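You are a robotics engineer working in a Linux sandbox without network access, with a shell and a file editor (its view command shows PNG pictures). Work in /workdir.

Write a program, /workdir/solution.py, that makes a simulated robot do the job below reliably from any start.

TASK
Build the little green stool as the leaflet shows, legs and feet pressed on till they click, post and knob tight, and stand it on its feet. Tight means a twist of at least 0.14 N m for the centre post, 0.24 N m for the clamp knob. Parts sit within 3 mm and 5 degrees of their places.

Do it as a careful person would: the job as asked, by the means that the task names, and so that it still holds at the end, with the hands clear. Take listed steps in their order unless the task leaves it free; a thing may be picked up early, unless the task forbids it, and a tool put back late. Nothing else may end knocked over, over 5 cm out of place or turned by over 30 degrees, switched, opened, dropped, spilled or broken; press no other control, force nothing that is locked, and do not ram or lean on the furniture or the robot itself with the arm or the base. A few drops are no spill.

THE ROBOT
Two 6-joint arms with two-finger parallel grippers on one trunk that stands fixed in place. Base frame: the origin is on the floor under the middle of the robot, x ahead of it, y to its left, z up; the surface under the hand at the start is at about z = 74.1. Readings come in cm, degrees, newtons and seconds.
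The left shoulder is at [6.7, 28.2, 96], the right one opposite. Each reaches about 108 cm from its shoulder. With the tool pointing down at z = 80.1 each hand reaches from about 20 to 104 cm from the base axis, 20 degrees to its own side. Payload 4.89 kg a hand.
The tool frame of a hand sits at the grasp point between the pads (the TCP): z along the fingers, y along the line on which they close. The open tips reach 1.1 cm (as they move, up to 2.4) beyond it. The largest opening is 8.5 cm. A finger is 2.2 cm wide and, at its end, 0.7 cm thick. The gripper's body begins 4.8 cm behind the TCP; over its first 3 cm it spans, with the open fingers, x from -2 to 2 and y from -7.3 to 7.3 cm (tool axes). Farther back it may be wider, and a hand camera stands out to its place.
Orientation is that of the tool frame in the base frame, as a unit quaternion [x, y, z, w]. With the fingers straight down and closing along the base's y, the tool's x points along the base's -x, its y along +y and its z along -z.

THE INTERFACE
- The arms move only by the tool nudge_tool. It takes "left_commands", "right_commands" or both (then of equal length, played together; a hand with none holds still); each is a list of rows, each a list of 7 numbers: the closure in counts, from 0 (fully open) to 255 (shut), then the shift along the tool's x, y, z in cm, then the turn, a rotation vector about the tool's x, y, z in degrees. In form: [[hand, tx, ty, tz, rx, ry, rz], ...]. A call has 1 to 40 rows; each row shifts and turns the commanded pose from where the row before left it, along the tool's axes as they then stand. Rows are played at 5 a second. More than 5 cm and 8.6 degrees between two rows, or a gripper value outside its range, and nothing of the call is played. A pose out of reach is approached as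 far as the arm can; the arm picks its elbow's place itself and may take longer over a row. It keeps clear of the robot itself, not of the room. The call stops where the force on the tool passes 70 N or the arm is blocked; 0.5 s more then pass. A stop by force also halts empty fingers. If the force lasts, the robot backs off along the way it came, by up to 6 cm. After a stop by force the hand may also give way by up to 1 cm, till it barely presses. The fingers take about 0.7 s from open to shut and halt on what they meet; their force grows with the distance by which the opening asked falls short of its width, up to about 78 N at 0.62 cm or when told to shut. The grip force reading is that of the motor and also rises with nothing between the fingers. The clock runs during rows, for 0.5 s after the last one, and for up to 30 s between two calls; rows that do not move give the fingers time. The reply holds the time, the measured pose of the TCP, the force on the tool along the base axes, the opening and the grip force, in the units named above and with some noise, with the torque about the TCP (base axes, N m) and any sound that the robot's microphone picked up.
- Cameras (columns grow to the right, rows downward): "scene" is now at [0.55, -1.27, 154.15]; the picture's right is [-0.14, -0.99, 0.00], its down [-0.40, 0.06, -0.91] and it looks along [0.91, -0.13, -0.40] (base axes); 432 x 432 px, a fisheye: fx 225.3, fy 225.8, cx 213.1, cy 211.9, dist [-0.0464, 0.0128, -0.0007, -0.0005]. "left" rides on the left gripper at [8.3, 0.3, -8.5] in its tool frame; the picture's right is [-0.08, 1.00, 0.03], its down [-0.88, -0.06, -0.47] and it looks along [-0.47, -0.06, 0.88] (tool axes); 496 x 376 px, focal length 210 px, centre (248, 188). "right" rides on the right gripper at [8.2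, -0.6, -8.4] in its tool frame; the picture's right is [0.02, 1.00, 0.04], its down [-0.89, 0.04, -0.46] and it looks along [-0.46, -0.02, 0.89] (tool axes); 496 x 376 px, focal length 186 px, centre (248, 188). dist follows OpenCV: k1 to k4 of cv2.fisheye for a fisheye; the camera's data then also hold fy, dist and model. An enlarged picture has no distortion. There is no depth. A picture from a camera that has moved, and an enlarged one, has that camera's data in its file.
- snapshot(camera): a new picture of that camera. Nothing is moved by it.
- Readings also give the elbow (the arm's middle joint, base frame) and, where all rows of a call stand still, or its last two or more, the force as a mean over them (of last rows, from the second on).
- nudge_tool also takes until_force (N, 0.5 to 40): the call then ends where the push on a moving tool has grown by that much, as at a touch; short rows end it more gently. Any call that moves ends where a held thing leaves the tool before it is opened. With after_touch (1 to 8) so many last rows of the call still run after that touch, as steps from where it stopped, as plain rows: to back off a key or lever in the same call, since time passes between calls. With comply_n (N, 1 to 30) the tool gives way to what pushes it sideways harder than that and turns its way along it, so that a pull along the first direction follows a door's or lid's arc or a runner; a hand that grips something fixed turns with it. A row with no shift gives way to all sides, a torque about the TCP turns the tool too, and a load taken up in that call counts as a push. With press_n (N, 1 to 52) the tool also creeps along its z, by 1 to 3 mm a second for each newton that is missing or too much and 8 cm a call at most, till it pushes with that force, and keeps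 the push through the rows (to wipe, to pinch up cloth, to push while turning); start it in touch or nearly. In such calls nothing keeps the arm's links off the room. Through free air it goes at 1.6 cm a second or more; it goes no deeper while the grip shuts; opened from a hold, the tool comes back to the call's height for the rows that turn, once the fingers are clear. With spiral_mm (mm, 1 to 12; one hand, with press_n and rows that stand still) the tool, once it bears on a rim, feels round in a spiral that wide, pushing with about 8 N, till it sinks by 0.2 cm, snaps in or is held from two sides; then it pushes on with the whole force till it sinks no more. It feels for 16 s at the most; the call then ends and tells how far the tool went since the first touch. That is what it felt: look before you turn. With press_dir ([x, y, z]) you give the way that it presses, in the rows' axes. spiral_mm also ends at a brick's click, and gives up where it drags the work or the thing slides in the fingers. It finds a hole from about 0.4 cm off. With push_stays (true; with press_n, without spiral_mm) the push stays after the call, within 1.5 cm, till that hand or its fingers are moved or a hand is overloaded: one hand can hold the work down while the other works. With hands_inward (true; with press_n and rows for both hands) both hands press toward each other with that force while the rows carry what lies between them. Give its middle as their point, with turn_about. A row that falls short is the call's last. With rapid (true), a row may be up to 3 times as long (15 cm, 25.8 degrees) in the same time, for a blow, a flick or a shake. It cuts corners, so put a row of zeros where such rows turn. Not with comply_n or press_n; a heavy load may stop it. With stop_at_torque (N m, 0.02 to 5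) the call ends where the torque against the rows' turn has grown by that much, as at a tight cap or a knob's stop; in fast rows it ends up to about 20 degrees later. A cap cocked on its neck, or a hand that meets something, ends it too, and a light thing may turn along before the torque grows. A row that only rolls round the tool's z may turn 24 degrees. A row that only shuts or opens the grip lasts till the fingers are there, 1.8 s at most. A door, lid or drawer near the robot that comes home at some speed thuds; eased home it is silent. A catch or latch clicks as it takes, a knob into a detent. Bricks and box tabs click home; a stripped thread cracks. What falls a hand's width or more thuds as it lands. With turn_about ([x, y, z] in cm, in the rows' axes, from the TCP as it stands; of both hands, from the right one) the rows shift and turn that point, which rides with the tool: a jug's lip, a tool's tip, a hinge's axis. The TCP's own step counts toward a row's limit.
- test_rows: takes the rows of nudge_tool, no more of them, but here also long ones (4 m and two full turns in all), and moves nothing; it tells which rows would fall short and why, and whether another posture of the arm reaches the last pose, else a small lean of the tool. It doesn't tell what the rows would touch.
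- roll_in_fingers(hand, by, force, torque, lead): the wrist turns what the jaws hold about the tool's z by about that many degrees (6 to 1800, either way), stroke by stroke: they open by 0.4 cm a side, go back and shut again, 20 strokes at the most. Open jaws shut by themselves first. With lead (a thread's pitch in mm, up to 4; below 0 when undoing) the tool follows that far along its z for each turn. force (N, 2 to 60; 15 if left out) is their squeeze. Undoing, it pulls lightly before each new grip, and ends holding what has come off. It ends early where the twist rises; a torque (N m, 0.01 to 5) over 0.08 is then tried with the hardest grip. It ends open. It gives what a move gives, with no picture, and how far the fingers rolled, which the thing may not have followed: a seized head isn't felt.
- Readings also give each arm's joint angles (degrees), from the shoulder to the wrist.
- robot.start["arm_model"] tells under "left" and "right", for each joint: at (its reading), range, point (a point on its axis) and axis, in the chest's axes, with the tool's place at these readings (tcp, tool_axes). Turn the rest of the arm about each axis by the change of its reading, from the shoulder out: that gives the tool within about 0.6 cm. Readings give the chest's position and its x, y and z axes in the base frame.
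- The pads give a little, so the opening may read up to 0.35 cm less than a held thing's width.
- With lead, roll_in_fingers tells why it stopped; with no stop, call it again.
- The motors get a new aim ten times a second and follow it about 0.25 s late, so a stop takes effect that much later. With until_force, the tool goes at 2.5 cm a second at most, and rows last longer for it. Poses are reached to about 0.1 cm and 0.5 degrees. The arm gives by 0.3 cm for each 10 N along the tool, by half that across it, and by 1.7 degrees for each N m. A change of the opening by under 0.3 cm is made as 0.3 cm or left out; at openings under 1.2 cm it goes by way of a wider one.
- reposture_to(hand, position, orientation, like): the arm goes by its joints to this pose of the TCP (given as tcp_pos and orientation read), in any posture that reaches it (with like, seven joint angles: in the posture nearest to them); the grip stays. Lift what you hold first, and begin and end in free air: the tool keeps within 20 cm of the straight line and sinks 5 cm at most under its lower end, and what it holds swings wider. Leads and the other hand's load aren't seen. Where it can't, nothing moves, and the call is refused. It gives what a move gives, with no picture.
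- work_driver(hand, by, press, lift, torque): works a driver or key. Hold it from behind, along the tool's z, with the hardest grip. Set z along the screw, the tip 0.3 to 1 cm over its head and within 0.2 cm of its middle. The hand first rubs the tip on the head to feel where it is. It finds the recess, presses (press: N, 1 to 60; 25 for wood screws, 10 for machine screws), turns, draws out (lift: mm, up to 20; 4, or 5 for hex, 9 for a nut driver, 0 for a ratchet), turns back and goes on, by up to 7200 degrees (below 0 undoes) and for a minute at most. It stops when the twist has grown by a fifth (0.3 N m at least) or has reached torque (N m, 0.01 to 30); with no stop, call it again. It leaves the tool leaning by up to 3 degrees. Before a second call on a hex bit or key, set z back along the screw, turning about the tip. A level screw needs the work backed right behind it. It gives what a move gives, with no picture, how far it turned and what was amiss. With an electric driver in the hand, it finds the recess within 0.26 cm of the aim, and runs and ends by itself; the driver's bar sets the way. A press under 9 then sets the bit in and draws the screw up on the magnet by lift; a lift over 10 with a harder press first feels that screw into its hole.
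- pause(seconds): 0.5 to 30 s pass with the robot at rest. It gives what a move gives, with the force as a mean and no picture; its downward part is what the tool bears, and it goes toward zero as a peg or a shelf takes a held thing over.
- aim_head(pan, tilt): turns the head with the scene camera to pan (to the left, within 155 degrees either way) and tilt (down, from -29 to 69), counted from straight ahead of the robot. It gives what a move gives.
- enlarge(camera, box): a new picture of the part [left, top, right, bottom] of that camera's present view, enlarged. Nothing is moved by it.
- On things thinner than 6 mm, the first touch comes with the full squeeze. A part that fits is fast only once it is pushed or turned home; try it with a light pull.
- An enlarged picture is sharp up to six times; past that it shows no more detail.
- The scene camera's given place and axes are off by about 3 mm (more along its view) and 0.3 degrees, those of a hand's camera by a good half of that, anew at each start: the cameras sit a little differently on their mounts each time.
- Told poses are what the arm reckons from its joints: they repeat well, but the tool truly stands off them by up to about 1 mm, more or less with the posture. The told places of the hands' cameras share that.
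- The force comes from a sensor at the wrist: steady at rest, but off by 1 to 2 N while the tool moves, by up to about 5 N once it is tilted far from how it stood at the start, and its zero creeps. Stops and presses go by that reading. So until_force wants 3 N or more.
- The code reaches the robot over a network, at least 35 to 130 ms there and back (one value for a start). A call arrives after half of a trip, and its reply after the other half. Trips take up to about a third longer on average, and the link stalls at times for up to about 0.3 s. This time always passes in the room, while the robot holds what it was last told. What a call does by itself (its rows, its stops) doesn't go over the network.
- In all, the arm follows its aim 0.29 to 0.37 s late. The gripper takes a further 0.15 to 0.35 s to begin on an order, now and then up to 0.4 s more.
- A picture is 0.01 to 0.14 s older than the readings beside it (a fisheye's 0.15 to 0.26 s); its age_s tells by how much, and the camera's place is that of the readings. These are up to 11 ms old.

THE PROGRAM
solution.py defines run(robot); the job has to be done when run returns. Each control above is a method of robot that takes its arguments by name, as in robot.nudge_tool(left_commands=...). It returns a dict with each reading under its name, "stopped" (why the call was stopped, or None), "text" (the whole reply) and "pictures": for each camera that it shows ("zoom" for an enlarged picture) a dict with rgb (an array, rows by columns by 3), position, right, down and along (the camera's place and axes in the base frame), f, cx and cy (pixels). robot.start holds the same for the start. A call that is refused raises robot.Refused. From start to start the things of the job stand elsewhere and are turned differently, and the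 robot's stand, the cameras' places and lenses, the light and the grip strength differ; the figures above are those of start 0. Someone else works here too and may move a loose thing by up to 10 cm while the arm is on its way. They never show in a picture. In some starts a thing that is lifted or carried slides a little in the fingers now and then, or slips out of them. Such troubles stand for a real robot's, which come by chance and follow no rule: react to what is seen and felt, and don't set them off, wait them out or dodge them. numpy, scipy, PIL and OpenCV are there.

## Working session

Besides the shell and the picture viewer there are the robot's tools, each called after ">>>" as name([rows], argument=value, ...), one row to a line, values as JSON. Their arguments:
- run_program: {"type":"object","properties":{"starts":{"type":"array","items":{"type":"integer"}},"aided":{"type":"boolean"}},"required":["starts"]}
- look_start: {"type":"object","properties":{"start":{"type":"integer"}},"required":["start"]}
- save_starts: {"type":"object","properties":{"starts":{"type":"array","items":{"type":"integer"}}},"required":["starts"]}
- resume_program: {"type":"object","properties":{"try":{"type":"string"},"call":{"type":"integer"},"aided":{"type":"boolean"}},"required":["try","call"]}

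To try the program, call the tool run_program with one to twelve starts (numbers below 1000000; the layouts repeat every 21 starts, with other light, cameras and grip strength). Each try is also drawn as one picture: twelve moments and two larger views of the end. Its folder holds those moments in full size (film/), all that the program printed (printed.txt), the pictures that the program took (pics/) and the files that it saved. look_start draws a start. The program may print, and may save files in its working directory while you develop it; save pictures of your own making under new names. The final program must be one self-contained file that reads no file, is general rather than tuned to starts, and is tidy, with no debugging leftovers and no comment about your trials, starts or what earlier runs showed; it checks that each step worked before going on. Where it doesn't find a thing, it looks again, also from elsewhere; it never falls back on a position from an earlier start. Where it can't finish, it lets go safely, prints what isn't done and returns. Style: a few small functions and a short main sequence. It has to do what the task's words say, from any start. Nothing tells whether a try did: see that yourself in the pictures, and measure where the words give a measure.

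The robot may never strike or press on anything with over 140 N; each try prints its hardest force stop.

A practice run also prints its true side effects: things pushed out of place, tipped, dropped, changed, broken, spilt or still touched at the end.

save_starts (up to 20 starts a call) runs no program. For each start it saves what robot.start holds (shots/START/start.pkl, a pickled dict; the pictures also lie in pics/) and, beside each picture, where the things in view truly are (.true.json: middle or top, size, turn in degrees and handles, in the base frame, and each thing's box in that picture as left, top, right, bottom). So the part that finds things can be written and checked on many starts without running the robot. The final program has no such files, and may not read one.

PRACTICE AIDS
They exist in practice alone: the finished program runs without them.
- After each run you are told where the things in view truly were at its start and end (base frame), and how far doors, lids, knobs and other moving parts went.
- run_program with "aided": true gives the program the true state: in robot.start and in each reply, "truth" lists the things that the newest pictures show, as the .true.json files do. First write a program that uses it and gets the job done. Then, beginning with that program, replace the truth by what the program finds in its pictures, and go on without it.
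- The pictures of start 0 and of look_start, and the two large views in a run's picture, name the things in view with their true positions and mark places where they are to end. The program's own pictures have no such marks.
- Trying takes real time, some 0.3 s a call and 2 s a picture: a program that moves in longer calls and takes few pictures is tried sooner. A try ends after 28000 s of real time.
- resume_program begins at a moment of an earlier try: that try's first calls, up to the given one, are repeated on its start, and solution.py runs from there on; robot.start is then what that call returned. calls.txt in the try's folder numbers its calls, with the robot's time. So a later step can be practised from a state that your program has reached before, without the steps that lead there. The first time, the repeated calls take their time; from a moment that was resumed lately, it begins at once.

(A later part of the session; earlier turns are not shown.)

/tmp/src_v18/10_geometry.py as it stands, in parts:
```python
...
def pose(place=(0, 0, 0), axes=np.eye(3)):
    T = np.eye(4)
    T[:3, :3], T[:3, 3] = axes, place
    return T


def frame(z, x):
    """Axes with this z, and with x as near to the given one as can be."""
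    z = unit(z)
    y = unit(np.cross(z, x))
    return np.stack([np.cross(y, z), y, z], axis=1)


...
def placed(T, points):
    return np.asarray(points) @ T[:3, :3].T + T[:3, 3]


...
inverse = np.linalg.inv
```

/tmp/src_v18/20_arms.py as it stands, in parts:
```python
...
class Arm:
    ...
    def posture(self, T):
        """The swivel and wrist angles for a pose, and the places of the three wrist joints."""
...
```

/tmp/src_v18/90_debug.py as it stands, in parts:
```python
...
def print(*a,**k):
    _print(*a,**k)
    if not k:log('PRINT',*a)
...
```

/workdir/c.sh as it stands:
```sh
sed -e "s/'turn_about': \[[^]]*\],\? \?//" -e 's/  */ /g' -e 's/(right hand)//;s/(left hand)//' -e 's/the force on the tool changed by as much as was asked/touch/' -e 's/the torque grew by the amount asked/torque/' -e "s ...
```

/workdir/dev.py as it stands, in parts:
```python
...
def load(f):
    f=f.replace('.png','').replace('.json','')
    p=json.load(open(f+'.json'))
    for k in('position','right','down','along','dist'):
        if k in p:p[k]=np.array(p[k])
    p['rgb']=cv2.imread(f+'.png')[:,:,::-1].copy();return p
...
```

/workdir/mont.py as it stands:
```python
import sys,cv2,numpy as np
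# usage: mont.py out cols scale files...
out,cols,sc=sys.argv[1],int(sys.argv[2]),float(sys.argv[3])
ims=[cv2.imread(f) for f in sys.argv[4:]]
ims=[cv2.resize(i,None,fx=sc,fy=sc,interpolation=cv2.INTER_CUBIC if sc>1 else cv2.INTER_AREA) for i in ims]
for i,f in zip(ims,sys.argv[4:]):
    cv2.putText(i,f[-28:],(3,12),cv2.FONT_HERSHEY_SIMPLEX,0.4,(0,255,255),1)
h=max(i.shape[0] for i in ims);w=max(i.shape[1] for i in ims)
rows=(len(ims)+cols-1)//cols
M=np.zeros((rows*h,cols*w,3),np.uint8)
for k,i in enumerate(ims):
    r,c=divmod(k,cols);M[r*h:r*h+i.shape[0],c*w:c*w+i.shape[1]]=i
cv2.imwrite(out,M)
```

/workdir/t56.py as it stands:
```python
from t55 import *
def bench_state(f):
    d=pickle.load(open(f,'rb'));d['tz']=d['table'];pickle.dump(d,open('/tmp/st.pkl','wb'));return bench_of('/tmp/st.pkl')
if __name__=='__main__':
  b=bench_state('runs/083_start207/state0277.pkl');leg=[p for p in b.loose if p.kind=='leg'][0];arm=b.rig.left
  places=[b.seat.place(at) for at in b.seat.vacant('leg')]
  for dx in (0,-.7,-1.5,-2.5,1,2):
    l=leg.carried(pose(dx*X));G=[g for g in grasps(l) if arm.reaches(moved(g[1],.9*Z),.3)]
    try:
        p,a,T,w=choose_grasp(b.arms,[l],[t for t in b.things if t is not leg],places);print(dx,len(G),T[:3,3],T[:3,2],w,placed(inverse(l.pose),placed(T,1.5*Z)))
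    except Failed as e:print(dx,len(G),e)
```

```bash
cd /workdir && L=runs/086_start230/log.txt; grep '#599' $L; n=$(grep -n '#605' $L | cut -d: -f1); tail -n +$((n+1)) $L | grep -v '^ *\(seat\|brace\|leg\|knob\) ' | grep  'GRASP\|SEEN\|LOAD\|PRINT\|leant\|==\|FAILED' | sh c.sh 200 | head -60; grep -l leant runs/*/log.txt; python mont.py /tmp/m.png 3 1 $(ls runs/086_start230/pics/*scene* | head -2) $(ls runs/086_start230/pics/*scene* | tail -1)
```

```text
  #599 t1110  R5 [79.02, -53.67, 84.11] F[0.4, -0.4, 0.7] Mz0.04 op6.51/0 q7=-30 the right forearm leant on something, up to 35 N stops so far: 1 stopped in row 4 (right hand): the arm was blocked
== mount foot real 1704
== pick real 1704
GRASP right foot [ 71.31 -37.78 76.99] [ 0.03 0.02 -1. ] w5.2 held [0. 0. 2.63]
SEEN foot [ 71.15 -37.78 75.67] ax[0.01 0. 1. ] q0.97 q2 0.98 hole 0.03 -1.00
GRASP right foot [ 71.16 -37.77 77.19] [-0.01 -0. -1. ] w5.2 held [ 0. -0. 2.63]
LOAD foot [ 71.29 -37.83 79.46] ax[0.01 0.01 1. ] q0.82 held [-0.05 -0. 2.78] [ 0. 0. -1.]
== line_up real 1728
LOAD foot [ 81.73 -11.74 90.86] ax[0. 0.01 1. ] q0.80 held [ 0.01 -0.01 3.12] [ 0. 0. -1.]
== mount foot real 1766
== pick real 1766
GRASP right foot [ 73.46 -45.74 76.9 ] [ 0.1 -0.05 -0.99] w5.2 held [ 0. -0. 2.63]
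SEEN foot [ 73.44 -45.75 75.7 ] ax[-0. 0. 1.] q0.96 q2 0.97 hole 0.03 -1.00
GRASP right foot [ 73.43 -45.75 77.22] [ 0. -0. -1.] w5.2 held [0. 0. 2.63]
LOAD foot [ 73.4 -45.84 79.55] ax[0. 0. 1.] q0.86 held [-0.05 -0. 2.78] [-0. 0. -1.]
== line_up real 1788
LOAD foot [ 69.92 -14.62 91.26] ax[0. 0. 1.] q0.84 held [-0.08 -0.01 2.8 ] [-0. 0. -1.]
== push_top real 1814
== mount foot real 1835
== pick real 1835
GRASP right foot [ 87.97 -55.34 76.38] [ 0.04 -0.03 -1. ] w5.2 held [-0. -0. 2.63]
SEEN foot [ 87.95 -55.32 74.63] ax[ 0. 0.01 -1. ] q0.98 q2 0.97 hole -1.00 0.27
GRASP right foot [ 86.56 -55.33 76.27] [ 0.7 0. -0.72] w5.2 held [-0.63 -0. 1.34]
 #681 t1228 R5 [86.51, -55.17, 80.24] F[0.2, -0.8, 0.2] Mz0.1 op2.96/9 q7=-17 the right forearm leant on something, up to 16 N stops so far: 1
LOAD foot [ 88.14 -55.14 78.52] ax[ 0.01 0.01 -1. ] q0.94 held [-0.68 0. 1.46] [0.7 0. 0.72]
== set_down real 1859
 #684 t1231 R26 [86.48, -54.92, 81.16] F[-0.1, -0.4, 0.8] Mz0.07 op2.96/9 q7=-17 the right forearm leant on something, up to 60 N hardest press of base, trunk or arm so far: 54 N stops so far: 2 stopp
PRINT Mishap: the right hand did not get to its place.
== free_hands real 1866
 #685 t1235 R16 [79.83, -18.44, 112.05] F[0.0, -1.5, 0.8] Mz-0.01 op2.96/9 q7=-74 the right forearm leant on something, up to 29 N hardest press of base, trunk or arm so far: 54 N stops so far: 2
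== mount foot real 1878
LOAD foot [ 79.78 -19.44 109.82] ax[ 0. -0.92 -0.38] q0.87 held [-0.68 0. 1.47] [0.7 0. 0.72]
== set_down real 1880
== pick real 1900
GRASP right foot [ 63.65 -20.76 76.28] [-0.45 0.53 -0.72] w5.2 held [0.8 0. 2.12]
SEEN foot [ 62.88 -19.82 75.25] ax[ 0.64 -0.76 0.05] q0.85 q2 0.84 hole -1.00 -1.00
GRASP right foot [ 63.45 -20.5 76.26] [-0.42 0.5 -0.75] w5.2 held [0.8 0. 2.12]
LOAD foot [ 62.87 -19.78 79.21] ax[ 0.65 -0.76 0.06] q0.92 held [ 0.79 -0. 2.22] [-0.72 0. -0.7 ]
== set_down real 1931
== pick real 1950
GRASP right foot [ 69.94 -58.04 76.67] [ 0. -0. -1.] w5.2 held [-0. 0. 2.63]
SEEN foot [ 69.97 -58.09 74.85] ax[ 0.01 -0. 1. ] q0.97 q2 0.98 hole 0.03 -1.00
GRASP right foot [ 69.99 -58.09 76.36] [-0.01 0. -1. ] w5.2 held [ 0. -0. 2.63]
LOAD foot [ 70.03 -58.15 78.72] ax[0.01 0.01 1. ] q0.85 held [-0.1 -0.01 2.72] [ 0. 0. -1.]
== line_up real 1971
LOAD foot [66.07 2.01 91.33] ax[-0. -0.01 1. ] q0.82 held [-0.08 -0.01 2.76] [ 0. 0. -1.]
== push_top real 1996
== quarter_turn real 2015
== quarter_turn real 2080
 #779 FAILED [74.34, -15.06, 96.41] 0.0 40.1 [48.03, -32.99, 119.88] 8.53 0.0
PRINT Mishap: the seat slipped out of the left hand.
== free_hands real 2103
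== quarter_turn real 2118
== free_hands real 2200
== free_hands real 2205
PRINT The stool is built and stands on its feet.
runs/037_start17/log.txt
runs/085_start207/log.txt
runs/086_start230/log.txtTraceback (most recent call last):
  File "/workdir/mont.py", line 5, in <module>
    ims=[cv2.resize(i,None,fx=sc,fy=sc,interpolation=cv2.INTER_CUBIC if sc>1 else cv2.INTER_AREA) for i in ims]
         ~~~~~~~~~~^^^^^^^^^^^^^^^^^^^^^^^^^^^^^^^^^^^^^^^^^^^^^^^^^^^^^^^^^^^^^^^^^^^^^^^^^^^^^^
cv2.error: OpenCV(4.12.0) /io/opencv/modules/imgproc/src/resize.cpp:4208: error: (-215:Assertion failed) !ssize.empty() in function 'resize'
```

View /workdir/runs/086_start230/film.png

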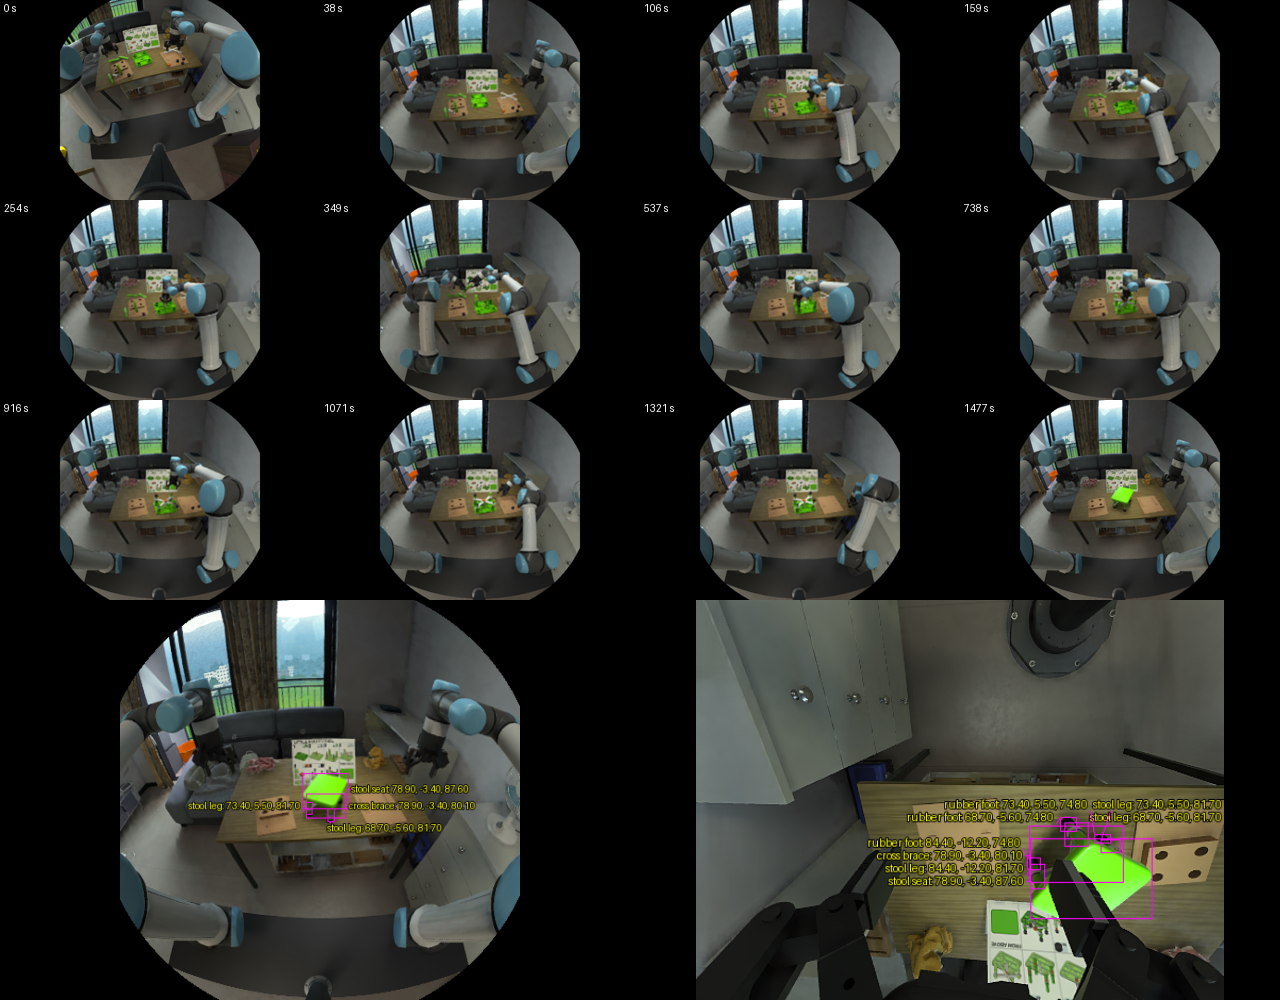

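```bash
cd /workdir && grep -h -B3 leant runs/037_start17/log.txt runs/085_start207/log.txt | sh c.sh 230 | head -24; cat > t61.py <<'E'
from t56 import *
b=bench_state('runs/086_start230/state0607.pkl')
for p in b.fixed:print(p.kind,p.pose[:3,3].round(2),p.pose[:3,0].round(2),p.scale)
tb=[p for p in b.fixed if p.kind=='table'][0]
a=b.rig.right
for pos,z in (([79.02,-53.67,84.11],[.68,.12,-.72]),([86.51,-55.17,80.24],[.7,0,-.72]),([86.56,-55.33,76.27],[.7,0,-.72]),([74.95,-54.5,88.41],[.68,.12,-.72]),([76.02,-51.11,86.64],[.68,.12,-.72]),([69.99,-58.09,76.36],[0,0,-1])):
    T=pose(pos,frame(np.array(z,float),X));ang,J=a.posture(T);print(ang.round(),J.round(1).tolist(),placed(inverse(tb.pose),J[0]).round(1))
E
python t61.py; ls runs/086_start230/pics | tail -8; ls runs/086_start230/film
```

```text
LOAD foot [ 69.99 -56.96 110.74] ax[-0. 0.94 0.35] q0.83 ERR[ 0.09 0.04 -0.16] tilt70/111 held [ 0.77 -0. 2.16] [-0.72 0. -0.69]
== set_down real 330
 #265 t1092 L13 [47.88, 32.99, 120.05] F[0.2, 1.3, 1.0] Mz-0.01 op8.53/0 q7=-6
 #266 t1096 R17 [66.1, -73.68, 80.62] F[1.7, 1.0, -0.6] Mz0.06 op2.99/12 q7=-132 the right forearm leant on something, up to 74 N hardest press of base, trunk or arm so far: 74 N stops so far: 1 stopped in row 17 : the arm was blo
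PRINT Mishap: the right hand did not get to its place.
== free_hands real 340
 #267 t1100 R19 [87.06, -39.49, 111.9] F[-0.5, -0.3, 0.1] Mz0.02 op2.99/12 q7=-91 the right forearm leant on something, up to 9 N hardest press of base, trunk or arm so far: 74 N stops so far: 1
--
== free_hands real 350
== set_down real 350
 #271 t1110 L14 [47.96, 33.03, 119.97] F[0.5, 1.2, 1.3] Mz0.0 op8.53/0 q7=-6 hardest press of base, trunk or arm so far: 74 N stops so far: 1
 #272 t1115 R23 [65.87, -73.09, 80.68] F[1.6, 1.2, -0.2] Mz0.02 op2.99/12 q7=-132 the right forearm leant on something, up to 24 N hardest press of base, trunk or arm so far: 74 N stops so far: 2 stopped in row 23 : the arm was bl
--
LOAD foot [ 81.99 -46.94 106.78] ax[-0.01 0.94 0.35] q0.80 ERR[ 0.09 0.06 -0.12] tilt70/111 held [ 0.75 -0. 2.16] [-0.72 0. -0.69]
== set_down real 374
 #281 t1130 L14 [48.07, 33.04, 119.97] F[0.9, 1.3, 0.8] Mz0.02 op8.53/0 q7=-6 hardest press of base, trunk or arm so far: 74 N stops so far: 2
 #282 t1135 R22 [65.7, -73.15, 80.61] F[1.5, 1.0, -0.2] Mz0.04 op2.99/12 q7=-132 the right forearm leant on something, up to 20 N hardest press of base, trunk or arm so far: 74 N stops so far: 3 stopped in row 22 : the arm was blo
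--
LOAD foot [ 69.91 -56.94 110.8 ] ax[-0.01 0.94 0.35] q0.86 ERR[ 0.11 0.06 -0.1 ] tilt70/111 held [ 0.75 -0. 2.17] [-0.72 0. -0.69]
== set_down real 398
 #291 t1149 L13 [48.03, 32.96, 120.03] F[0.4, 1.5, 1.0] Mz0.0 op8.53/0 q7=-6 hardest press of base, trunk or arm so far: 74 N stops so far: 3
 #292 t1154 R17 [66.0, -73.57, 80.6] F[1.5, 1.1, -0.9] Mz0.02 op2.99/12 q7=-132 the right forearm leant on something, up to 74 N hardest press of base, trunk or arm so far: 74 N stops so far: 4 stopped in row 17 : the arm was bloc
PRINT Mishap: the right hand did not get to its place.
== free_hands real 408
leaflet [102.4   -3.64  73.67] [1.   0.07 0.  ] 1.0
table [56.55 -5.9  73.66] [1.   0.07 0.  ] 1.0
tray [ 78.73 -36.43  73.66] [0.98 0.17 0.  ] 1.0
block [77.71 26.97 73.66] [0.96 0.27 0.  ] 1.0148469444036643
[ 28. -37. -25. 165.] [[49.2, -64.7, 95.5], [55.5, -52.9, 95.5], [62.5, -56.6, 101.6]] [-11.4 -58.2  21.9]
[ 24. -42. -16. 163.] [[57.4, -64.5, 90.9], [62.8, -52.2, 90.9], [69.6, -55.2, 97.6]] [ -3.2 -58.5  17.3]
[ 24. -42. -16. 163.] [[57.5, -64.6, 87.0], [62.9, -52.3, 87.0], [69.7, -55.3, 93.6]] [ -3.2 -58.6  13.3]
[ 31. -36. -27. 162.] [[44.7, -64.8, 100.0], [51.5, -53.3, 100.0], [58.5, -57.4, 105.9]] [-16.  -58.   26.3]
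[ 27. -38. -24. 165.] [[46.4, -62.4, 98.0], [52.4, -50.4, 98.0], [59.5, -54.0, 104.1]] [-14.1 -55.7  24.4]
[ 26.   0.  -0. 154.] [[55.2, -65.8, 100.6], [61.0, -53.7, 100.6], [70.0, -58.1, 100.6]] [ -5.6 -59.6  26.9]
866_zoom.json
866_zoom.png
867_zoom.json
867_zoom.png
869_left.json
869_left.png
870_right.json
870_right.png
00_0s.png
01_38s.png
02_106s.png
03_159s.png
04_254s.png
05_349s.png
06_537s.png
07_738s.png
08_916s.png
09_1071s.png
10_1321s.png
11_1477s.png
```

```bash
cd /workdir && grep -h -B8 -A3 leant runs/085_start207/log.txt | sh c.sh 200 | head -40; sed -n 215,325p src/60_planning.py; sed -n 1,57p src/70_bench.py
```

```text
 #12 t498 L15 [95.97, 22.41, 92.71] F[-2.3, -0.4, -3.7] Mz0.08 op7.04/0 q7=-174
 #14 t500 L9 [101.6, 16.6, 82.07] F[-2.1, -0.8, -2.8] Mz0.14 op7.04/0 q7=-172
SEEN leg [113.54 19.38 76.49] ax[ 0.85 0.53 -0. ] q0.93 q2 0.97 
GRASP left leg [108.14 17.24 77.46] [ 0.77 -0.28 -0.58] w8.5 held [-1.42 0. -0.38]
 #16 t508 L32 [102.36, 19.29, 81.78] F[-1.8, 0.5, -1.8] Mz0.06 op8.51/0 q7=170
 #17 t510 L3 [105.25, 18.26, 79.52] F[-2.1, -0.1, -2.0] Mz0.13 op8.51/0 q7=170
 #18 t512 {until_force: 5} L10 [108.24, 17.25, 78.0] F[-1.7, 0.1, -2.3] Mz0.09 op8.51/0 q7=170 the left forearm leant on something, up to 17 N
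 #19 t515 L1 [108.24, 17.2, 77.9] F[-2.1, -0.1, -0.8] Mz0.09 op4.05/43 q7=170 the left forearm leant on something, up to 17 N
 #20 t516 L1 [108.25, 17.21, 77.9] F[-2.1, 0.1, -0.9] Mz0.06 op4.05/43 q7=170 the left forearm leant on something, up to 11 N
 #21 t517 L1 [108.25, 17.21, 77.89] F[-2.0, 0.3, -1.0] Mz0.06 op4.05/43 q7=170 the left forearm leant on something, up to 11 N
 #22 t518 L5 [108.19, 17.2, 81.51] F[-1.6, -0.2, -2.5] Mz0.1 op4.05/43 q7=171 the left forearm leant on something, up to 11 N
LOAD leg [115.49 18. 79.88] ax[0.97 0.26 0. ] q0.95 held [-1.05 0.97 1.37] [ 0.48 -0.57 0.67]
    if part.kind == 'brace':
        ways = [part.pose[:3, :3] @ turn(Z, yaw) @ DOWN @ turn(Y, pitch) for yaw in (0, 180) for pitch in (0, 20, -20)]
    elif part.kind in CAPS and not part.upright:
        ways = [frame(-1.15 * part.axis - Z, x) for x in (Z, -Z)]
    return [backed(pose(part.middle, axes), 1.3) for axes in ways]


def choose_spot(arm, held, start, others):
    """The pose of the tool that sets its load down, as near to upright as can be and in good reach.

    What belongs too far off for this arm is left where the other one gets at it.
    """
    landing, options, (left, right) = Landing(others), [], arm.rig.arms
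    relay = all(np.hypot(*(seat.point(at) - arm.base)[:2]) > 85
                for seat in others if seat.kind == 'seat' for at in seat.vacant(held.kind))
    crosswise = 52 < angle(held.axis, -Z) < (149 if held.kind in RODS else 142)
    lying = held.kind != 'brace' and (crosswise or abs(held.axis[1]) > 0.1)
    up = unit(held.axis * held.axis[2] - Z) if lying else -held.axis * np.sign(held.axis[2])
    width = WIDTH[held.kind] + SLACK

    def hindrance(T, back=5):
        sprawl = ramp(abs(arm.posture(T)[1][0, 1]), 58, 90)  # The room beside the table is not known.
        return 10 * sprawl + landing.arm_cost(arm, [moved(T, Z), moved(T, 5 * Z), backed(T, back)], width)

    def surcharge(T):
        return hindrance(T) + min((hindrance(again, 11) for again in regrasps(held.carried(T))), default=0)

    for askew, yaw in itertools.product((0, 0.5, 1.2) if up[2] > -0.9 else (0,), range(0, 360, 10)):
        axes = turn(Z, yaw) @ frame(up - askew * Z, X).T
        part = landing.put(held.carried(pose(axes=axes)), (0, 0))
        shoulders = [(0.4, arm.base), (0.4 * relay, arm.other.base)]
        if held.kind == 'seat':
            shoulders = [(0.25, left.base)] + [(0.4, right.base - socket) for socket in SOCKETS @ part.pose[:3, :2].T]
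        toll = sum(weight * np.maximum(landing.distance(shoulder) - 84, 0) for weight, shoulder in shoulders)
        toll += landing.distance(held.carried(start).centre) / 50 + angle(axes[:, 0], start[:3, 0]) / 150
        options += [(cost + 12 * askew, moved(part.pose @ inverse(held.pose), [*spot, 0]))
                    for cost, spot in landing.places(part, toll)]
    return cheapest(options, surcharge, f'set the {held.kind} down')[0]


def choose_meeting(giver, second, seat, others):
    """The giver's pose for a hand-over beside the seat, with both hands leaning inward alike."""
    landing, leaflet = Landing(others), Obstacles([part for part in others if part.kind == 'leaflet'])
    own = frame(Z + second[:3, 2], Z - second[:3, 2])
    middle = pose(axes=frame(-Z, -giver.side * Y) @ own.T) @ pose(-second[:3, 3] / 2)
    away = landing.distance(seat.middle)
    cost = (3 * ramp(away, 23, 12) + 3 * ramp(landing.inland, 22, 6) + 0.5 * ramp(landing.free, 5, 0)
            + (away + landing.distance(giver.pose[:3, 3]) + np.abs(landing.SPOTS[..., 1])) / 80)
    options = [(cost[i, j], moved(middle, [*landing.SPOTS[i, j], landing.height])) for i, j in np.argwhere(cost < 5)]

    def surcharge(T):
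        return sum(leaflet.arm_cost(arm, [moved(grasp, 9 * Z), backed(moved(grasp, 26 * Z), 9)], 5)
                   for arm, grasp in ((giver, T), (giver.other, giver.other.unwound(T @ second))))

    return cheapest(options[::5], surcharge, 'bring the hands together')[0]


def rolling(stool, side):
    """The stool in six stages as it rolls onto its feet, about the two that are not on this side."""
    pivot, axis = stool.point(15.45 * Z - side * (10.05, 7.55, 0)), np.cross(Z, stool.axis)
    return [stool.carried(pose(pivot, turn(axis, a)) @ pose(-pivot)) for a in np.linspace(0, angle(stool.axis, -Z), 6)]


def guiding(rolled, grip):
    """The tool's poses along a roll. From the fourth stage on the stool tips by itself, and the hand turns no more."""
    poses = [stage.pose @ grip for stage in rolled]
    return poses[:4] + [pose(T[:3, 3], poses[3][:3, :3]) for T in poses[4:]]


def stool_grips(stool, side):
    """Poses on the stool in which a hand takes it from this side: by a leg while it is upside down, else by the rim."""
    if stool.upright:
        return [backed(pose(np.array([*socket, 5.9]) * stool.scale, frame(-side - 0.577 * Z, Z)), 1.1)
                for socket in SOCKETS if socket @ side[:2] > 0]
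    rim = (side * (11.4, 8.9, 0) + 1.1 * Z) * stool.scale
    return [pose(rim, turn(Z, slant) @ frame(-side, way * np.cross(side, Z)))
            for slant in (0, 25, -25) for way in (1, -1)]


def choose_quarter_turn(arms, stool, others):
    """How to lay the stool on its side, or to get it from there onto its feet.

    Returns an arm, its grip, and the stages through which it carries the stool and then rolls it.
    """
    landing, options, up, shares = Landing(others), [], stool.pose[2, :3], np.linspace(0, 1, 13)
    sides, tilt = ((Y, -Y), 0.096) if stool.upright else ([np.round(up)], 0.47)

    def course(turning, rolled, shift, lift):
        return ([stage.carried(pose(share * shift + lift * Z)) for share, stage in zip(shares, turning)],
                [stage.carried(pose(shift)) for stage in rolled])

    def surcharge(arm, grip, *plan):
        carried, rolled = course(*plan)
        poses = [stage.pose @ grip for stage in [stool, *carried]] + guiding(rolled, grip)
        cost = landing.arm_cost(arm, [backed(poses[-1], 5), *poses[::-1], backed(poses[0], 5)], 5)
        return cost if cost == np.inf else cost + landing.cost(
            np.insert(np.vstack([body[::5] for stage in carried for body in stage.solids()]), 3, 0.8, axis=1))

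    for side, yaw in itertools.product(sides, range(-150, 151, 30)):
        axis, size = np.cross(side - tilt * Z, up), angle(side - tilt * Z, up)
        axes = [turn(Z, share * yaw) @ stool.pose[:3, :3] @ turn(axis, share * size) for share in shares]
        turning = [landing.put(stool.at(pose(axes=R)), stool.centre[:2]) for R in axes]
        rolled = turning[-1:] if stool.upright else rolling(turning[-1], side)
        holds = list(itertools.product(arms, stool_grips(stool, side), (2, 5)))
        remote = np.minimum(*(landing.distance(arm.base + 7 * rolled[-1].axis) for arm in arms))
        toll = landing.distance(stool.centre) / 15 + 3 * ramp(remote, 80, 95) * stool.upright
        options += [(cost + abs(yaw) / 100 + lift / 2 + angle(grip[:3, 2], -side) / 50, arm, grip, turning, rolled,
                     np.append(spot - rolled[-1].centre[:2], 0), lift)
                    for cost, spot in landing.places(rolled[-1], toll) if cost < 10 for arm, grip, lift in holds]
    arm, grip, *plan = cheapest(options, surcharge, 'turn the stool over')
    return arm, grip, *course(*plan)

# ---------------------------------------------------------------- the bench

VANTAGES = (82, 24, 108), (70, 34, 112), (88, 17, 112)
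ROUGH = (2, 2, 1, 0, 0, 5)
BERTH = 11  # A thing may have been moved by nearly this much since it was seen.


class Bench:
    """What is known of the table and the things on it, and the looks that keep it up to date."""

    def __init__(self, rig):
        rig.call('aim_head', pan=0, tilt=42)
        self.rig, self.arms, self.vantages = rig, rig.arms, itertools.cycle(VANTAGES)
        self.scene, self.eyes = Camera(rig, 'scene'), {arm: Camera(rig, arm.name, arm) for arm in rig.arms}
        self.centre, self.table = np.array([82.0, -7.0, 75.0]), 74.1
        self.seat, self.fixed, self.loose, self.snags = Part('seat', pose(self.centre), 1.0), [], [], []
        self.calibrated, self.tight, self.stray, self.teetering = False, set(), None, []

    @property
    def others(self):
        return self.fixed + self.loose

    @property
    def things(self):
        return self.others + [self.seat] * all(load.kind != 'seat' for load in self.loads)

    @property
    def loads(self):
        return [arm.held.carried(arm.pose) for arm in self.arms if arm.held]

    def lift(self, arm, T):
        """How far a pose has to be raised for the arm and its load to pass well over the low things."""
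        balls, floor = arm.laden_balls(T), self.table + (4 if self.fixed else 17)
        tops = np.vstack([body for part in self.things if part.kind != 'leaflet' for body in part.solids()])
        tops = tops[tops[:, 2] > floor]
        beyond = np.linalg.norm(balls[:, None, :2] - tops[:, :2], axis=2) - balls[:, 3:] - BERTH
        heights = (tops[:, 2] - (1.2 if arm.held else 0.4) * np.maximum(beyond, 0)).max(1, initial=floor)
        lack = (heights + 2.5 - balls @ (0, 0, 1, -1)).max()
        return lack * (lack > 0.5)

    def dodge(self, arm, T):
        """The shift that a pose needs for the arm and its load to pass well in front of the leaning leaflet."""
        if not self.fixed:
            return np.zeros(3)
        balls, leaflet = arm.laden_balls(T), self.fixed[0].pose
        (x, y, z), room = placed(inverse(leaflet), balls[:, :3]).T, balls[:, 3] + 4.5
        beside = np.hypot(np.maximum(np.abs(y) - 21, 0), np.maximum(z - 26, 0)) - room
        return -leaflet[:3, 0] * (x - 0.58 * z + 1.15 * room - 1.5 * np.maximum(beside, 0)).max(initial=0)

    def travel(self, goals):
        goals = {arm: goal for arm, goal in goals.items() if np.abs(arm.pose - goal).max() > 0.2}
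        if goals:
            self.rig.play({arm: arm.travel_rows(goal, self.lift, self.dodge) for arm, goal in goals.items()})
        for arm, goal in goals.items():
            arm.check(goal)
```

```bash
cd /workdir && grep -n "solids()\|SOLID" src/[1-8]*.py | cut -c1-170; sed -n 66,206p src/70_bench.py; cat t34.py t37.py | head -70
```

```text
src/20_arms.py:59:        load = self.held.carried(T).solids() if self.held else []
src/30_shapes.py:39:SOLID = dict(
src/30_shapes.py:52:LENGTH = dict(dict.fromkeys(SOLID, 0), seat=3.65, post=6.6, leg=14.4, brace=1.15, knob=1.8, foot=2.2, block=3.1)
src/40_vision.py:170:        return [body for part in self.fittings() if part.kind != 'leg' for body in part.solids()]
src/40_vision.py:173:        return [part.point(body) for part in [self] + self.fittings() for body in SOLID[part.kind]]
src/50_survey.py:69:    return level.carried(pose((table - np.vstack(level.solids())[:, 2].min()) * Z))
src/50_survey.py:135:    leg, base = leg.carried(inverse(block.pose)), block.scale * SOLID['block'][1][:, :2]
src/50_survey.py:163:        tops = {part.kind: footprint(part.bodies() if part.kind == 'table' else part.solids()[:1]) for part in known}
src/50_survey.py:274:                    part.pose = moved(part.pose, max(self.table - np.vstack(part.solids())[:, 2].min(), 0) * Z)
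src/55_stray.py:16:            view.hide([body for part in seat.fittings() for body in part.solids()])
src/55_stray.py:21:        points, size = points[self.filled > 0], np.linalg.norm(np.ptp(np.vstack(self.model.solids()), axis=0))
src/55_stray.py:22:        unknown = [Hulls(part.solids()).clearance(points) > (3 if part.kind in ('leaflet', 'foot') else 0.2)
src/55_stray.py:24:        self.filled[self.filled > 0] *= np.all(unknown, axis=0) & (Hulls(seat.solids()).clearance(points) < size)
src/55_stray.py:29:        spread = np.abs(np.vstack(model.solids())).max(0) + 1.5
src/55_stray.py:31:        depth = Hulls(model.solids()).clearance(probes)
src/60_planning.py:30:        super().__init__(body for part in parts for body in part.solids())
src/60_planning.py:192:        bare = top * (1 - footprint([body for part in parts if part is not table for body in part.solids()]))
src/60_planning.py:200:        rise = self.height - np.vstack(part.solids())[:, 2].min()
src/60_planning.py:205:        shape = footprint(part.solids(), part.centre[:2] - 18, (109, 109))
src/60_planning.py:311:            np.insert(np.vstack([body[::5] for stage in carried for body in stage.solids()]), 3, 0.8, axis=1))
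src/70_bench.py:35:        tops = np.vstack([body for part in self.things if part.kind != 'leaflet' for body in part.solids()])
        self.travel({arm: arm.rest for arm in self.arms})

    def overview(self, vantage):
        """Views of the whole table, from the head and from both hands."""
        (x, y, z), middle = vantage, self.centre[1]
        lookouts = {arm: arm.drawn_in(pose([x, middle + y * arm.side, z], frame(0.45 * arm.side * Y - Z, arm.side * Y)))
                    for arm in self.arms}
        self.travel({arm: lookouts[arm] if arm.held else arm.rest for arm in self.arms})
        views = [self.scene.look(self.loads, [80, middle + 27 * arm.side, self.table], 33) for arm in self.arms]
        for arm in self.arms:
            arm.width = arm.width if arm.held else OPEN
        self.travel(lookouts)
        return views + [eye.look(self.loads) for eye in self.eyes.values()]

    def circle(self, point, *window):
        """Views of a point from all round."""
        views = []
        for arm, yaws in zip(self.arms, ((70, -70), (-110, 0, 110))):
            for yaw in yaws:
                self.go(arm, arm.drawn_in(pose(point, turn(Z, yaw)) @ pose([-6, 0, 20 if yaw else 26], DOWN)))
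                views.append(self.eyes[arm].look((), *window))
        return views

    def feel_table(self):
        """The table's height, from a touch on one of the seat's sockets."""
        obstacles = Obstacles(self.others)
        poses = [pose(self.seat.point([*socket, 3.6]) + TIPS * Z, turn(Z, yaw) @ DOWN)
                 for socket in SOCKETS for yaw in range(0, 360, 30)]
        arm, T = cheapest([(np.linalg.norm(T[:3, 3] - arm.base) / 20, arm, T) for T in poses for arm in self.arms],
                          lambda arm, T: obstacles.arm_cost(arm, [T, backed(T, 3)], 3), 'touch the seat')
        arm.width = 3.0
        self.go(arm, backed(T, 2.5))
        if not arm.feel(backed(T, -1.2), 5, 0.2):
            raise Failed('the seat was not felt where it was seen')
        height = self.table + arm.pose[2, 3] - T[2, 3] - 0.1
        arm.move(backed(T, 9))
        if apart(self.seat.pose, self.review_seat(arm).pose) > 0.9:
            raise Failed('the seat was moved before it was felt')
        return height

    def calibrate(self):
        """Finds the seat, and by it the parts' size, the table's height and the cameras' errors."""
        views = self.overview(next(self.vantages))
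        guesses = Survey(views, self.table, 1.0).guesses('seat')
        if not guesses:
            raise Failed('the seat is not to be seen')
        seat = fit(guesses[0][1], views, ROUGH, 1.5, calibrate=True)
        views += self.circle(seat.middle)
        seat = fit(seat, views, ROUGH, calibrate=True)
        if seat.quality < 0.5:
            raise Failed('the views of the seat do not agree')
        self.seat, self.centre, self.table = seat, self.centre if self.fixed else seat.middle, seat.pose[2, 3]
        self.survey(VANTAGES[0])
        self.table = seat.pose[2, 3] = self.feel_table()
        self.seat = fit(seat, views, ON_TABLE, 0.6, calibrate=True)
        self.survey(VANTAGES[0])
        self.teetering = [part for part in self.loose for thing in self.fixed if teeters(part, thing)]
        self.calibrated = True

    def survey(self, vantage=None):
        """Finds everything on the table anew."""
        search = Survey(self.overview(vantage or next(self.vantages)), self.table, self.seat.scale)
        self.seat = search.find_seat(self.seat)
        with search.without([self.seat] + self.seat.fittings()):
            self.fixed = search.surroundings(self.centre, self.fixed if self.calibrated else ())
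        self.loose = search.find_loose(self.seat, self.fixed, [load.kind for load in self.loads], self.loose)

    def take_stock(self):
        """Finds everything anew. A part that is due, but not plainly seen on the table, is sought on the seat."""
        self.survey()
        seat, kind = self.seat, self.seat.due
        plain = [part for part in self.loose if part.quality > 0.22 and np.hypot(*(part.middle - seat.middle)[:2]) > 14]
        if kind and not self.loads and sum(part.kind == kind for part in plain) < len(seat.vacant(kind)):
            views = self.circle(seat.centre, seat.point(5 * Z), 20)
            self.park()
            views.append(self.scene.look((), seat.point(5 * Z), 22))
            self.stray = Cloud(kind, views, seat, self.fixed + plain).find()
            if self.stray:
                self.loose = [part for part in self.loose if gap(part, self.stray) > 1.9] + [self.stray]

    def find(self, kind):
        """The loose parts of a kind, or only the stray one. They are looked for from several places if need be."""
        for _ in VANTAGES:
            parts = [part for part in self.loose if part.kind == kind]
            if parts:
                return [self.stray] if self.stray in parts else parts
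            self.survey()
        raise Failed(f'no {kind} is to be seen')

    def close_up(self, camera, part):
        """An enlarged view of a part, in which the other things of its colour are hidden."""
        radius = 2.3 + np.linalg.norm(np.vstack(part.bodies()) - part.centre, axis=1).max()
        others = self.others if part.kind == 'seat' else self.things + self.seat.fittings()
        return camera.look([other for other in alike(others, part.kind) if other is not part], part.centre, radius)

    def inspect(self, arm, part, grasp):
        """Two close looks at a part, on the way to taking it."""
        views, aside = [], backed(grasp, 14) @ pose(6 * Y * np.sign((arm.base - grasp[:3, 3]) @ grasp[:3, 1]))
        aside = moved(aside, self.dodge(arm, aside))
        aside = arm.drawn_in(moved(aside, self.lift(arm, aside) * Z))
        for T in (aside, backed(grasp, 7.5)):
            self.go(arm, T)
            views.append(self.close_up(self.eyes[arm], part))
        seen = refined(part, views, 1.3)
        if fit(seen, views[1:], np.full(6, 0.02), 0.2).quality < 0.3:
            raise Failed(f'the {part.kind} is no longer where it was seen')
        self.seat, *self.loose = (seen if known is part else known for known in [self.seat] + self.loose)
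        return seen

    def review_load(self, arm, helpers=()):
        """Looks at how the load lies in the fingers."""
        load = arm.held.carried(arm.pose)
        views = [self.close_up(camera, load) for camera in (self.eyes[arm], self.scene, *helpers)]
        for view in views:
            view.lenient = load.kind == 'post'  # It is no longer white in the fingers' shade.
        margin = 0.19 if load.kind == 'post' else 0.06
        tilt, skew = (1, 0.1 + 10 * abs(arm.held.axis[1])) if load.kind in RODS else (0.3, 0.1)
        doubt = np.array((0.2, 0.2, 0.2, 2, 2, 2) if load.kind == 'brace' else (0.02, 0.12, 0.15, tilt, skew, 0))
        seen = fit(load, views, doubt, 0.8)
        for droop in (0, 20, -20, 40, -40, 60, -60):
            if not droop or (load.kind in RODS and seen.quality < 0.42):
                other = fit(arm.held.carried(arm.pose @ pose(axes=turn(Y, droop))), views, 7 * doubt, 2.2)
                seen = other if other.quality > seen.quality + margin + abs(droop) / 500 else seen
        if seen.quality > 0.32:
            arm.held = seen.carried(inverse(arm.pose))

    def seat_views(self, arm):
        return [self.eyes[arm].look(self.loads), self.scene.look(self.loads, self.seat.centre, 18)]

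    def review_seat(self, arm):
        """Looks at where the seat is now, past a hand and its load. It may have got onto an insert's edge."""
        views = self.seat_views(arm)
        seat = refined(settled(self.seat, self.table), views, 1.5)
        propped = fit(seat, views, (0.5, 0.5, 0.5, 2, 2, 2), 0.8)
        raised = propped.pose[2, 3] > seat.pose[2, 3] + 0.16 and angle(propped.axis, seat.axis) > 1.6
        if raised and propped.quality > seat.quality + 0.15:
            seat = propped
        if seat.quality < 0.3:
            raise Failed('the seat is no longer where it was seen')
        self.seat = seat
        return seat
# flip plans over saved states
import glob,pickle,sys,types,time
from solution import *
np.set_printoptions(precision=1,suppress=True)
rig=types.SimpleNamespace(state={})
L,R=Arm(rig,'left',1),Arm(rig,'right',-1);rig.left,rig.right,rig.arms=L,R,(L,R)
for d in sorted(glob.glob(sys.argv[1])):
    for f in sorted(glob.glob(d+'/state*.pkl')):
        s=pickle.load(open(f,'rb'))
        seat=Part(*s['seat'])
        if seat.due or seat.axis[2]<.9:continue
        others=[Part(*p) for p in s['fixed']];o='';t=time.time()
        try:
            for i in range(2):
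                arm,grip,carried,rolled=choose_quarter_turn(rig.arms,seat,others);seat=rolled[-1]
                o+=f' {arm.name[0]}{seat.centre[:2]}'
        except Failed as e:o+=' BAD'
        print(d[14:],o,'%.0fs'%(time.time()-t),end=' | ',flush=True)
# dry run (no physics, no pictures): least clearance of arm and load from the leaflet, and from other things while travelling
import glob,pickle,sys,types,inspect as ins,time
exec(''.join(open(f).read() for f in sorted(glob.glob(sys.argv[1]+'/[1-8]*.py'))))
np.set_printoptions(precision=1,suppress=True)
def stack():
    f=sys._getframe();o=[]
    while f:o.append(f.f_code.co_name);f=f.f_back
    return o
def dense(p):
    pts=np.vstack(p.solids())
    if p.kind in RODS:pts=np.vstack([pts]+[p.point(lathe((1.9 if z<8.4 else 1.5,z))) for z in np.arange(0,LENGTH[p.kind],.7)])
    return np.insert(pts,3,0,axis=1)
class Fake:
    Refused=KeyError
    def __init__(s):
        s.start={'text':'','stopped':None};s.rows=0
        for h,y in(('left',30),('right',-30)):
            s.start.update({h+'_tcp_pos':[60,y,106],h+'_orientation':[0,1,0,0],h+'_contact_force':[0,0,0],h+'_moment':[0,0,0],h+'_opening':8.5,h+'_gripper_force':30})
    def nudge_tool(s,**k):
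        b=s.b;st=b.rig.state;names=stack();s.rows+=len(k.get('left_commands') or k['right_commands'])
        leaf=Hulls(b.fixed[0].solids());rest=Obstacles(b.things[1:]) if 'travel' in names else None
        for arm in b.arms:
            for r in k.get(arm.name+'_commands',[]):
                T=arm.pose@pose(r[1:4],Rotation.from_rotvec(r[4:],degrees=True).as_matrix())
                st[arm.name+'_tcp_pos']=T[:3,3];st[arm.name+'_orientation']=Rotation.from_matrix(T[:3,:3]).as_quat();st[arm.name+'_opening']=max(arm.width,3)
                sets={'arm':arm.balls(T,max(arm.width,3))}
                if arm.held:sets['load']=dense(arm.held.carried(T))
                for what,balls in sets.items():
                    for tag,H in(('leaflet',leaf),('rest',rest)):
                        if H is None:continue
                        m=(H.clearance(balls[:,:3])-balls[:,3]).min()
                        if m<s.worst[tag][0]:s.worst[tag]=(round(m,1),what,arm.name,s.kind,[n for n in names if n in('inspect','pick','hand_over','set_down','line_up','travel','overview')])
        return {'text':'','stopped':None}
def close_on(arm,part):
    arm.width=0;return gripped(part,arm.pose)
Bench.review_load=lambda *a:None;Bench.review_seat=lambda b,a:b.seat;Bench.close_up=lambda *a:None
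def refined(p,*a):return p
def fit(p,*a):
    p.quality=1;return p
Arm.ease=lambda s:None
for k in FASTEN:FASTEN[k]=lambda b,arm,home:(arm.move(home),True)[1]
if __name__=='__main__':
  rows=0;n=0
  for d in sorted(sum((glob.glob(g) for g in sys.argv[3:]),[])):
    for f in sorted(glob.glob(d+'/state*.pkl')):
        s=pickle.load(open(f,'rb'))
        if s['calibrated']:break
    else:continue
    fk=Fake();b=Bench.__new__(Bench);b.rig=Rig(fk);b.arms=b.rig.arms;fk.b=b;fk.worst=dict(leaflet=(99,),rest=(99,))
    b.seat=Part(*s['seat']);b.fixed=[Part(*p) for p in s['fixed']];b.loose=[Part(*p) for p in s['loose']];b.table=s['table'];b.snags=[];b.stray=None;b.eyes=dict.fromkeys(b.arms)
    o=''
    try:
```

```bash
cd /workdir && ls runs/086_start230/pics | head -12; ls runs/086_start230/pics | grep -c right; cat runs/086_start230/pics/870_right.json; python mont.py /tmp/m.png 2 1.3 start0/pics/000_right.png $(ls runs/086_start230/pics/*right.png | head -1)
```

```text
000_left.json
000_left.png
000_right.json
000_right.png
000_scene.json
000_scene.png
002_scene.json
002_scene.png
003_left.json
003_left.png
004_right.json
004_right.png
62
{"position": [82.52, -27.14, 118.7], "right": [-0.9942, -0.0929, -0.0556], "down": [-0.0926, 0.9957, -0.0091], "along": [0.0562, -0.0039, -0.9985], "f": 194.4, "cx": 248.0, "cy": 188.0, "age_s": 0.031}
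```

View /tmp/m.png

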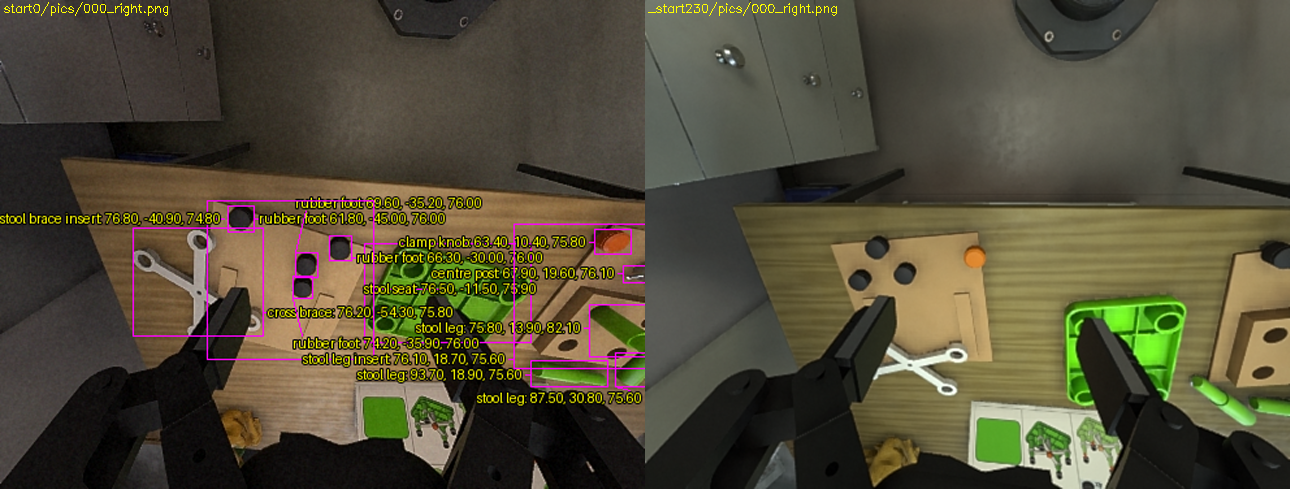

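```bash
cd /workdir && python - <<'E'
import glob,json
for f in sorted(glob.glob('runs/086_start230/pics/*right.json')):
    p=json.load(open(f))['position']
    if p[2]>112 and p[0]<76:print(f[-14:],p)
E
```

```text
266_right.json [70.58, -37.25, 122.7]
661_right.json [70.56, -37.29, 122.65]
```

```bash
cd /workdir && python mont.py /tmp/m.png 2 1.5 runs/086_start230/pics/661_right.png runs/086_start230/pics/002_scene.png; cat runs/086_start230/pics/661_right.json runs/086_start230/pics/002_scene.json
```

```text
{"position": [70.56, -37.29, 122.65], "right": [-0.9943, -0.09, -0.057], "down": [-0.09, 0.9959, -0.0026], "along": [0.0569, 0.0025, -0.9984], "f": 194.4, "cx": 248.0, "cy": 188.0, "age_s": 0.027}{"position": [-0.24, 0.01, 151.33], "right": [0.0015, -1.0, 0.0], "down": [-0.6704, -0.001, -0.742], "along": [0.742, 0.0011, -0.6704], "f": 205.2, "cx": 214.5, "cy": 216.5, "fy": 205.6, "dist": [0.0222, 0.0076, 0.002, -0.0003], "model": "fisheye", "age_s": 0.18}
```

View /tmp/m.png

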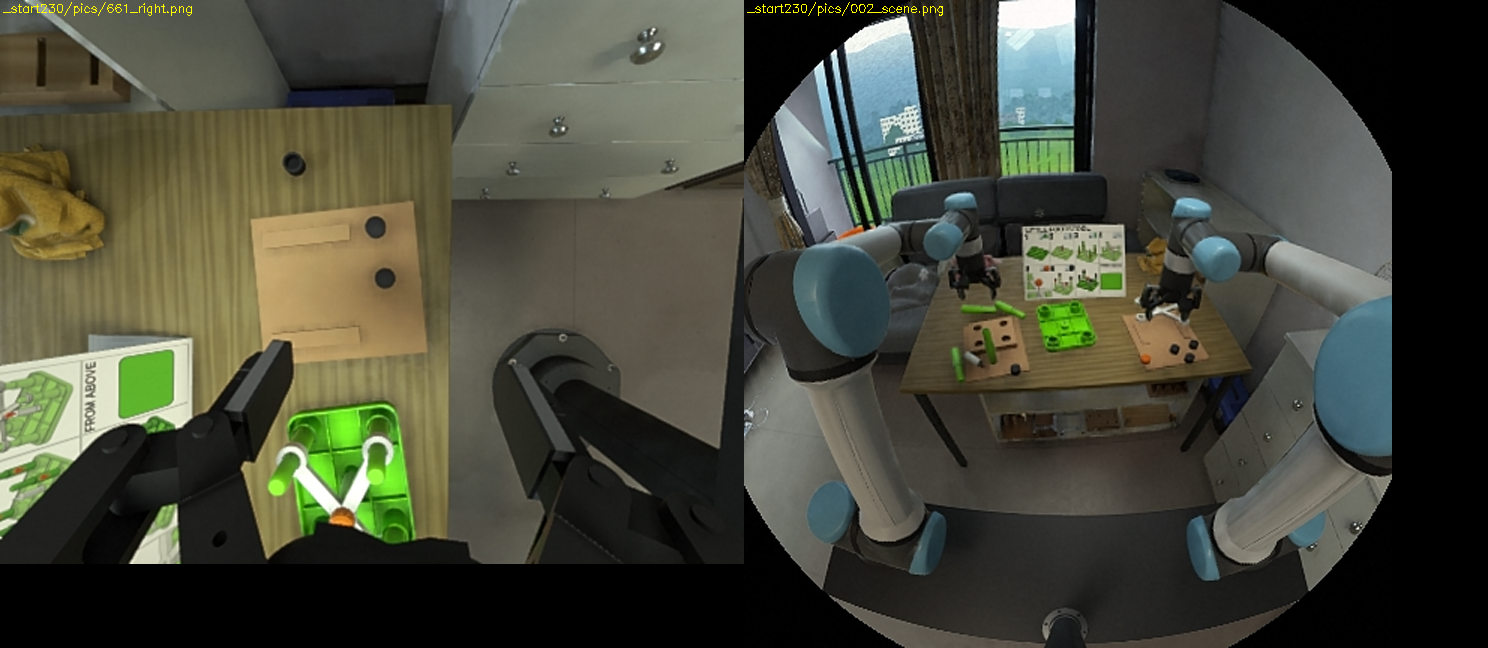

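```bash
cd /workdir && cat > t62.py <<'E'
from t56 import *
import json
b=bench_state('runs/086_start230/state0607.pkl');tb=[p for p in b.fixed if p.kind=='table'][0];I=inverse(tb.pose)
def ray(f,u,v):
    d=json.load(open('runs/086_start230/pics/'+f+'.json'))
    if 'dist' in d:x,y=cv2.fisheye.undistortPoints(np.array([[[u,v]]],float),np.array([[d['f'],0,d['cx']],[0,d['fy'],d['cy']],[0,0,1]]),np.array(d['dist']))[0,0]
    else:x,y=(u-d['cx'])/d['f'],(v-d['cy'])/d['f']
    return placed(I,d['position']),I[:3,:3]@(x*np.array(d['right'])+y*np.array(d['down'])+d['along'])
o,r=ray('661_right',560/1.5,198/1.5);p=o-r*(o[2]+73.66)/r[2];print('front',p)
o,r=ray('002_scene',362,222.7)
for y in (p[1],p[1]+2):print('corner',o+r*(y-o[1])/r[1])
o,r=ray('661_right',450/1.5,105/1.5);print('table corner',o-r*o[2]/r[2])
o,r=ray('661_right',515/1.5,0);print('edge',o+r*(p[1]-o[1])/r[1])
for uv in((165,108),(0,0)):
  o,r=ray('661_right',uv[0]/1.5,uv[1]/1.5);print('2nd',o+r*(p[1]-o[1])/r[1])
E
python t62.py
```

```text
front [-57.07 -68.17 -73.66]
corner [  0.41 -68.17  17.61]
corner [ -1.04 -66.17  19.15]
table corner [  2.22 -62.     0.  ]
edge [ -3.36 -68.17  11.43]
2nd [ 59.6  -68.17  -9.82]
2nd [ 63.2  -68.17  13.83]
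```

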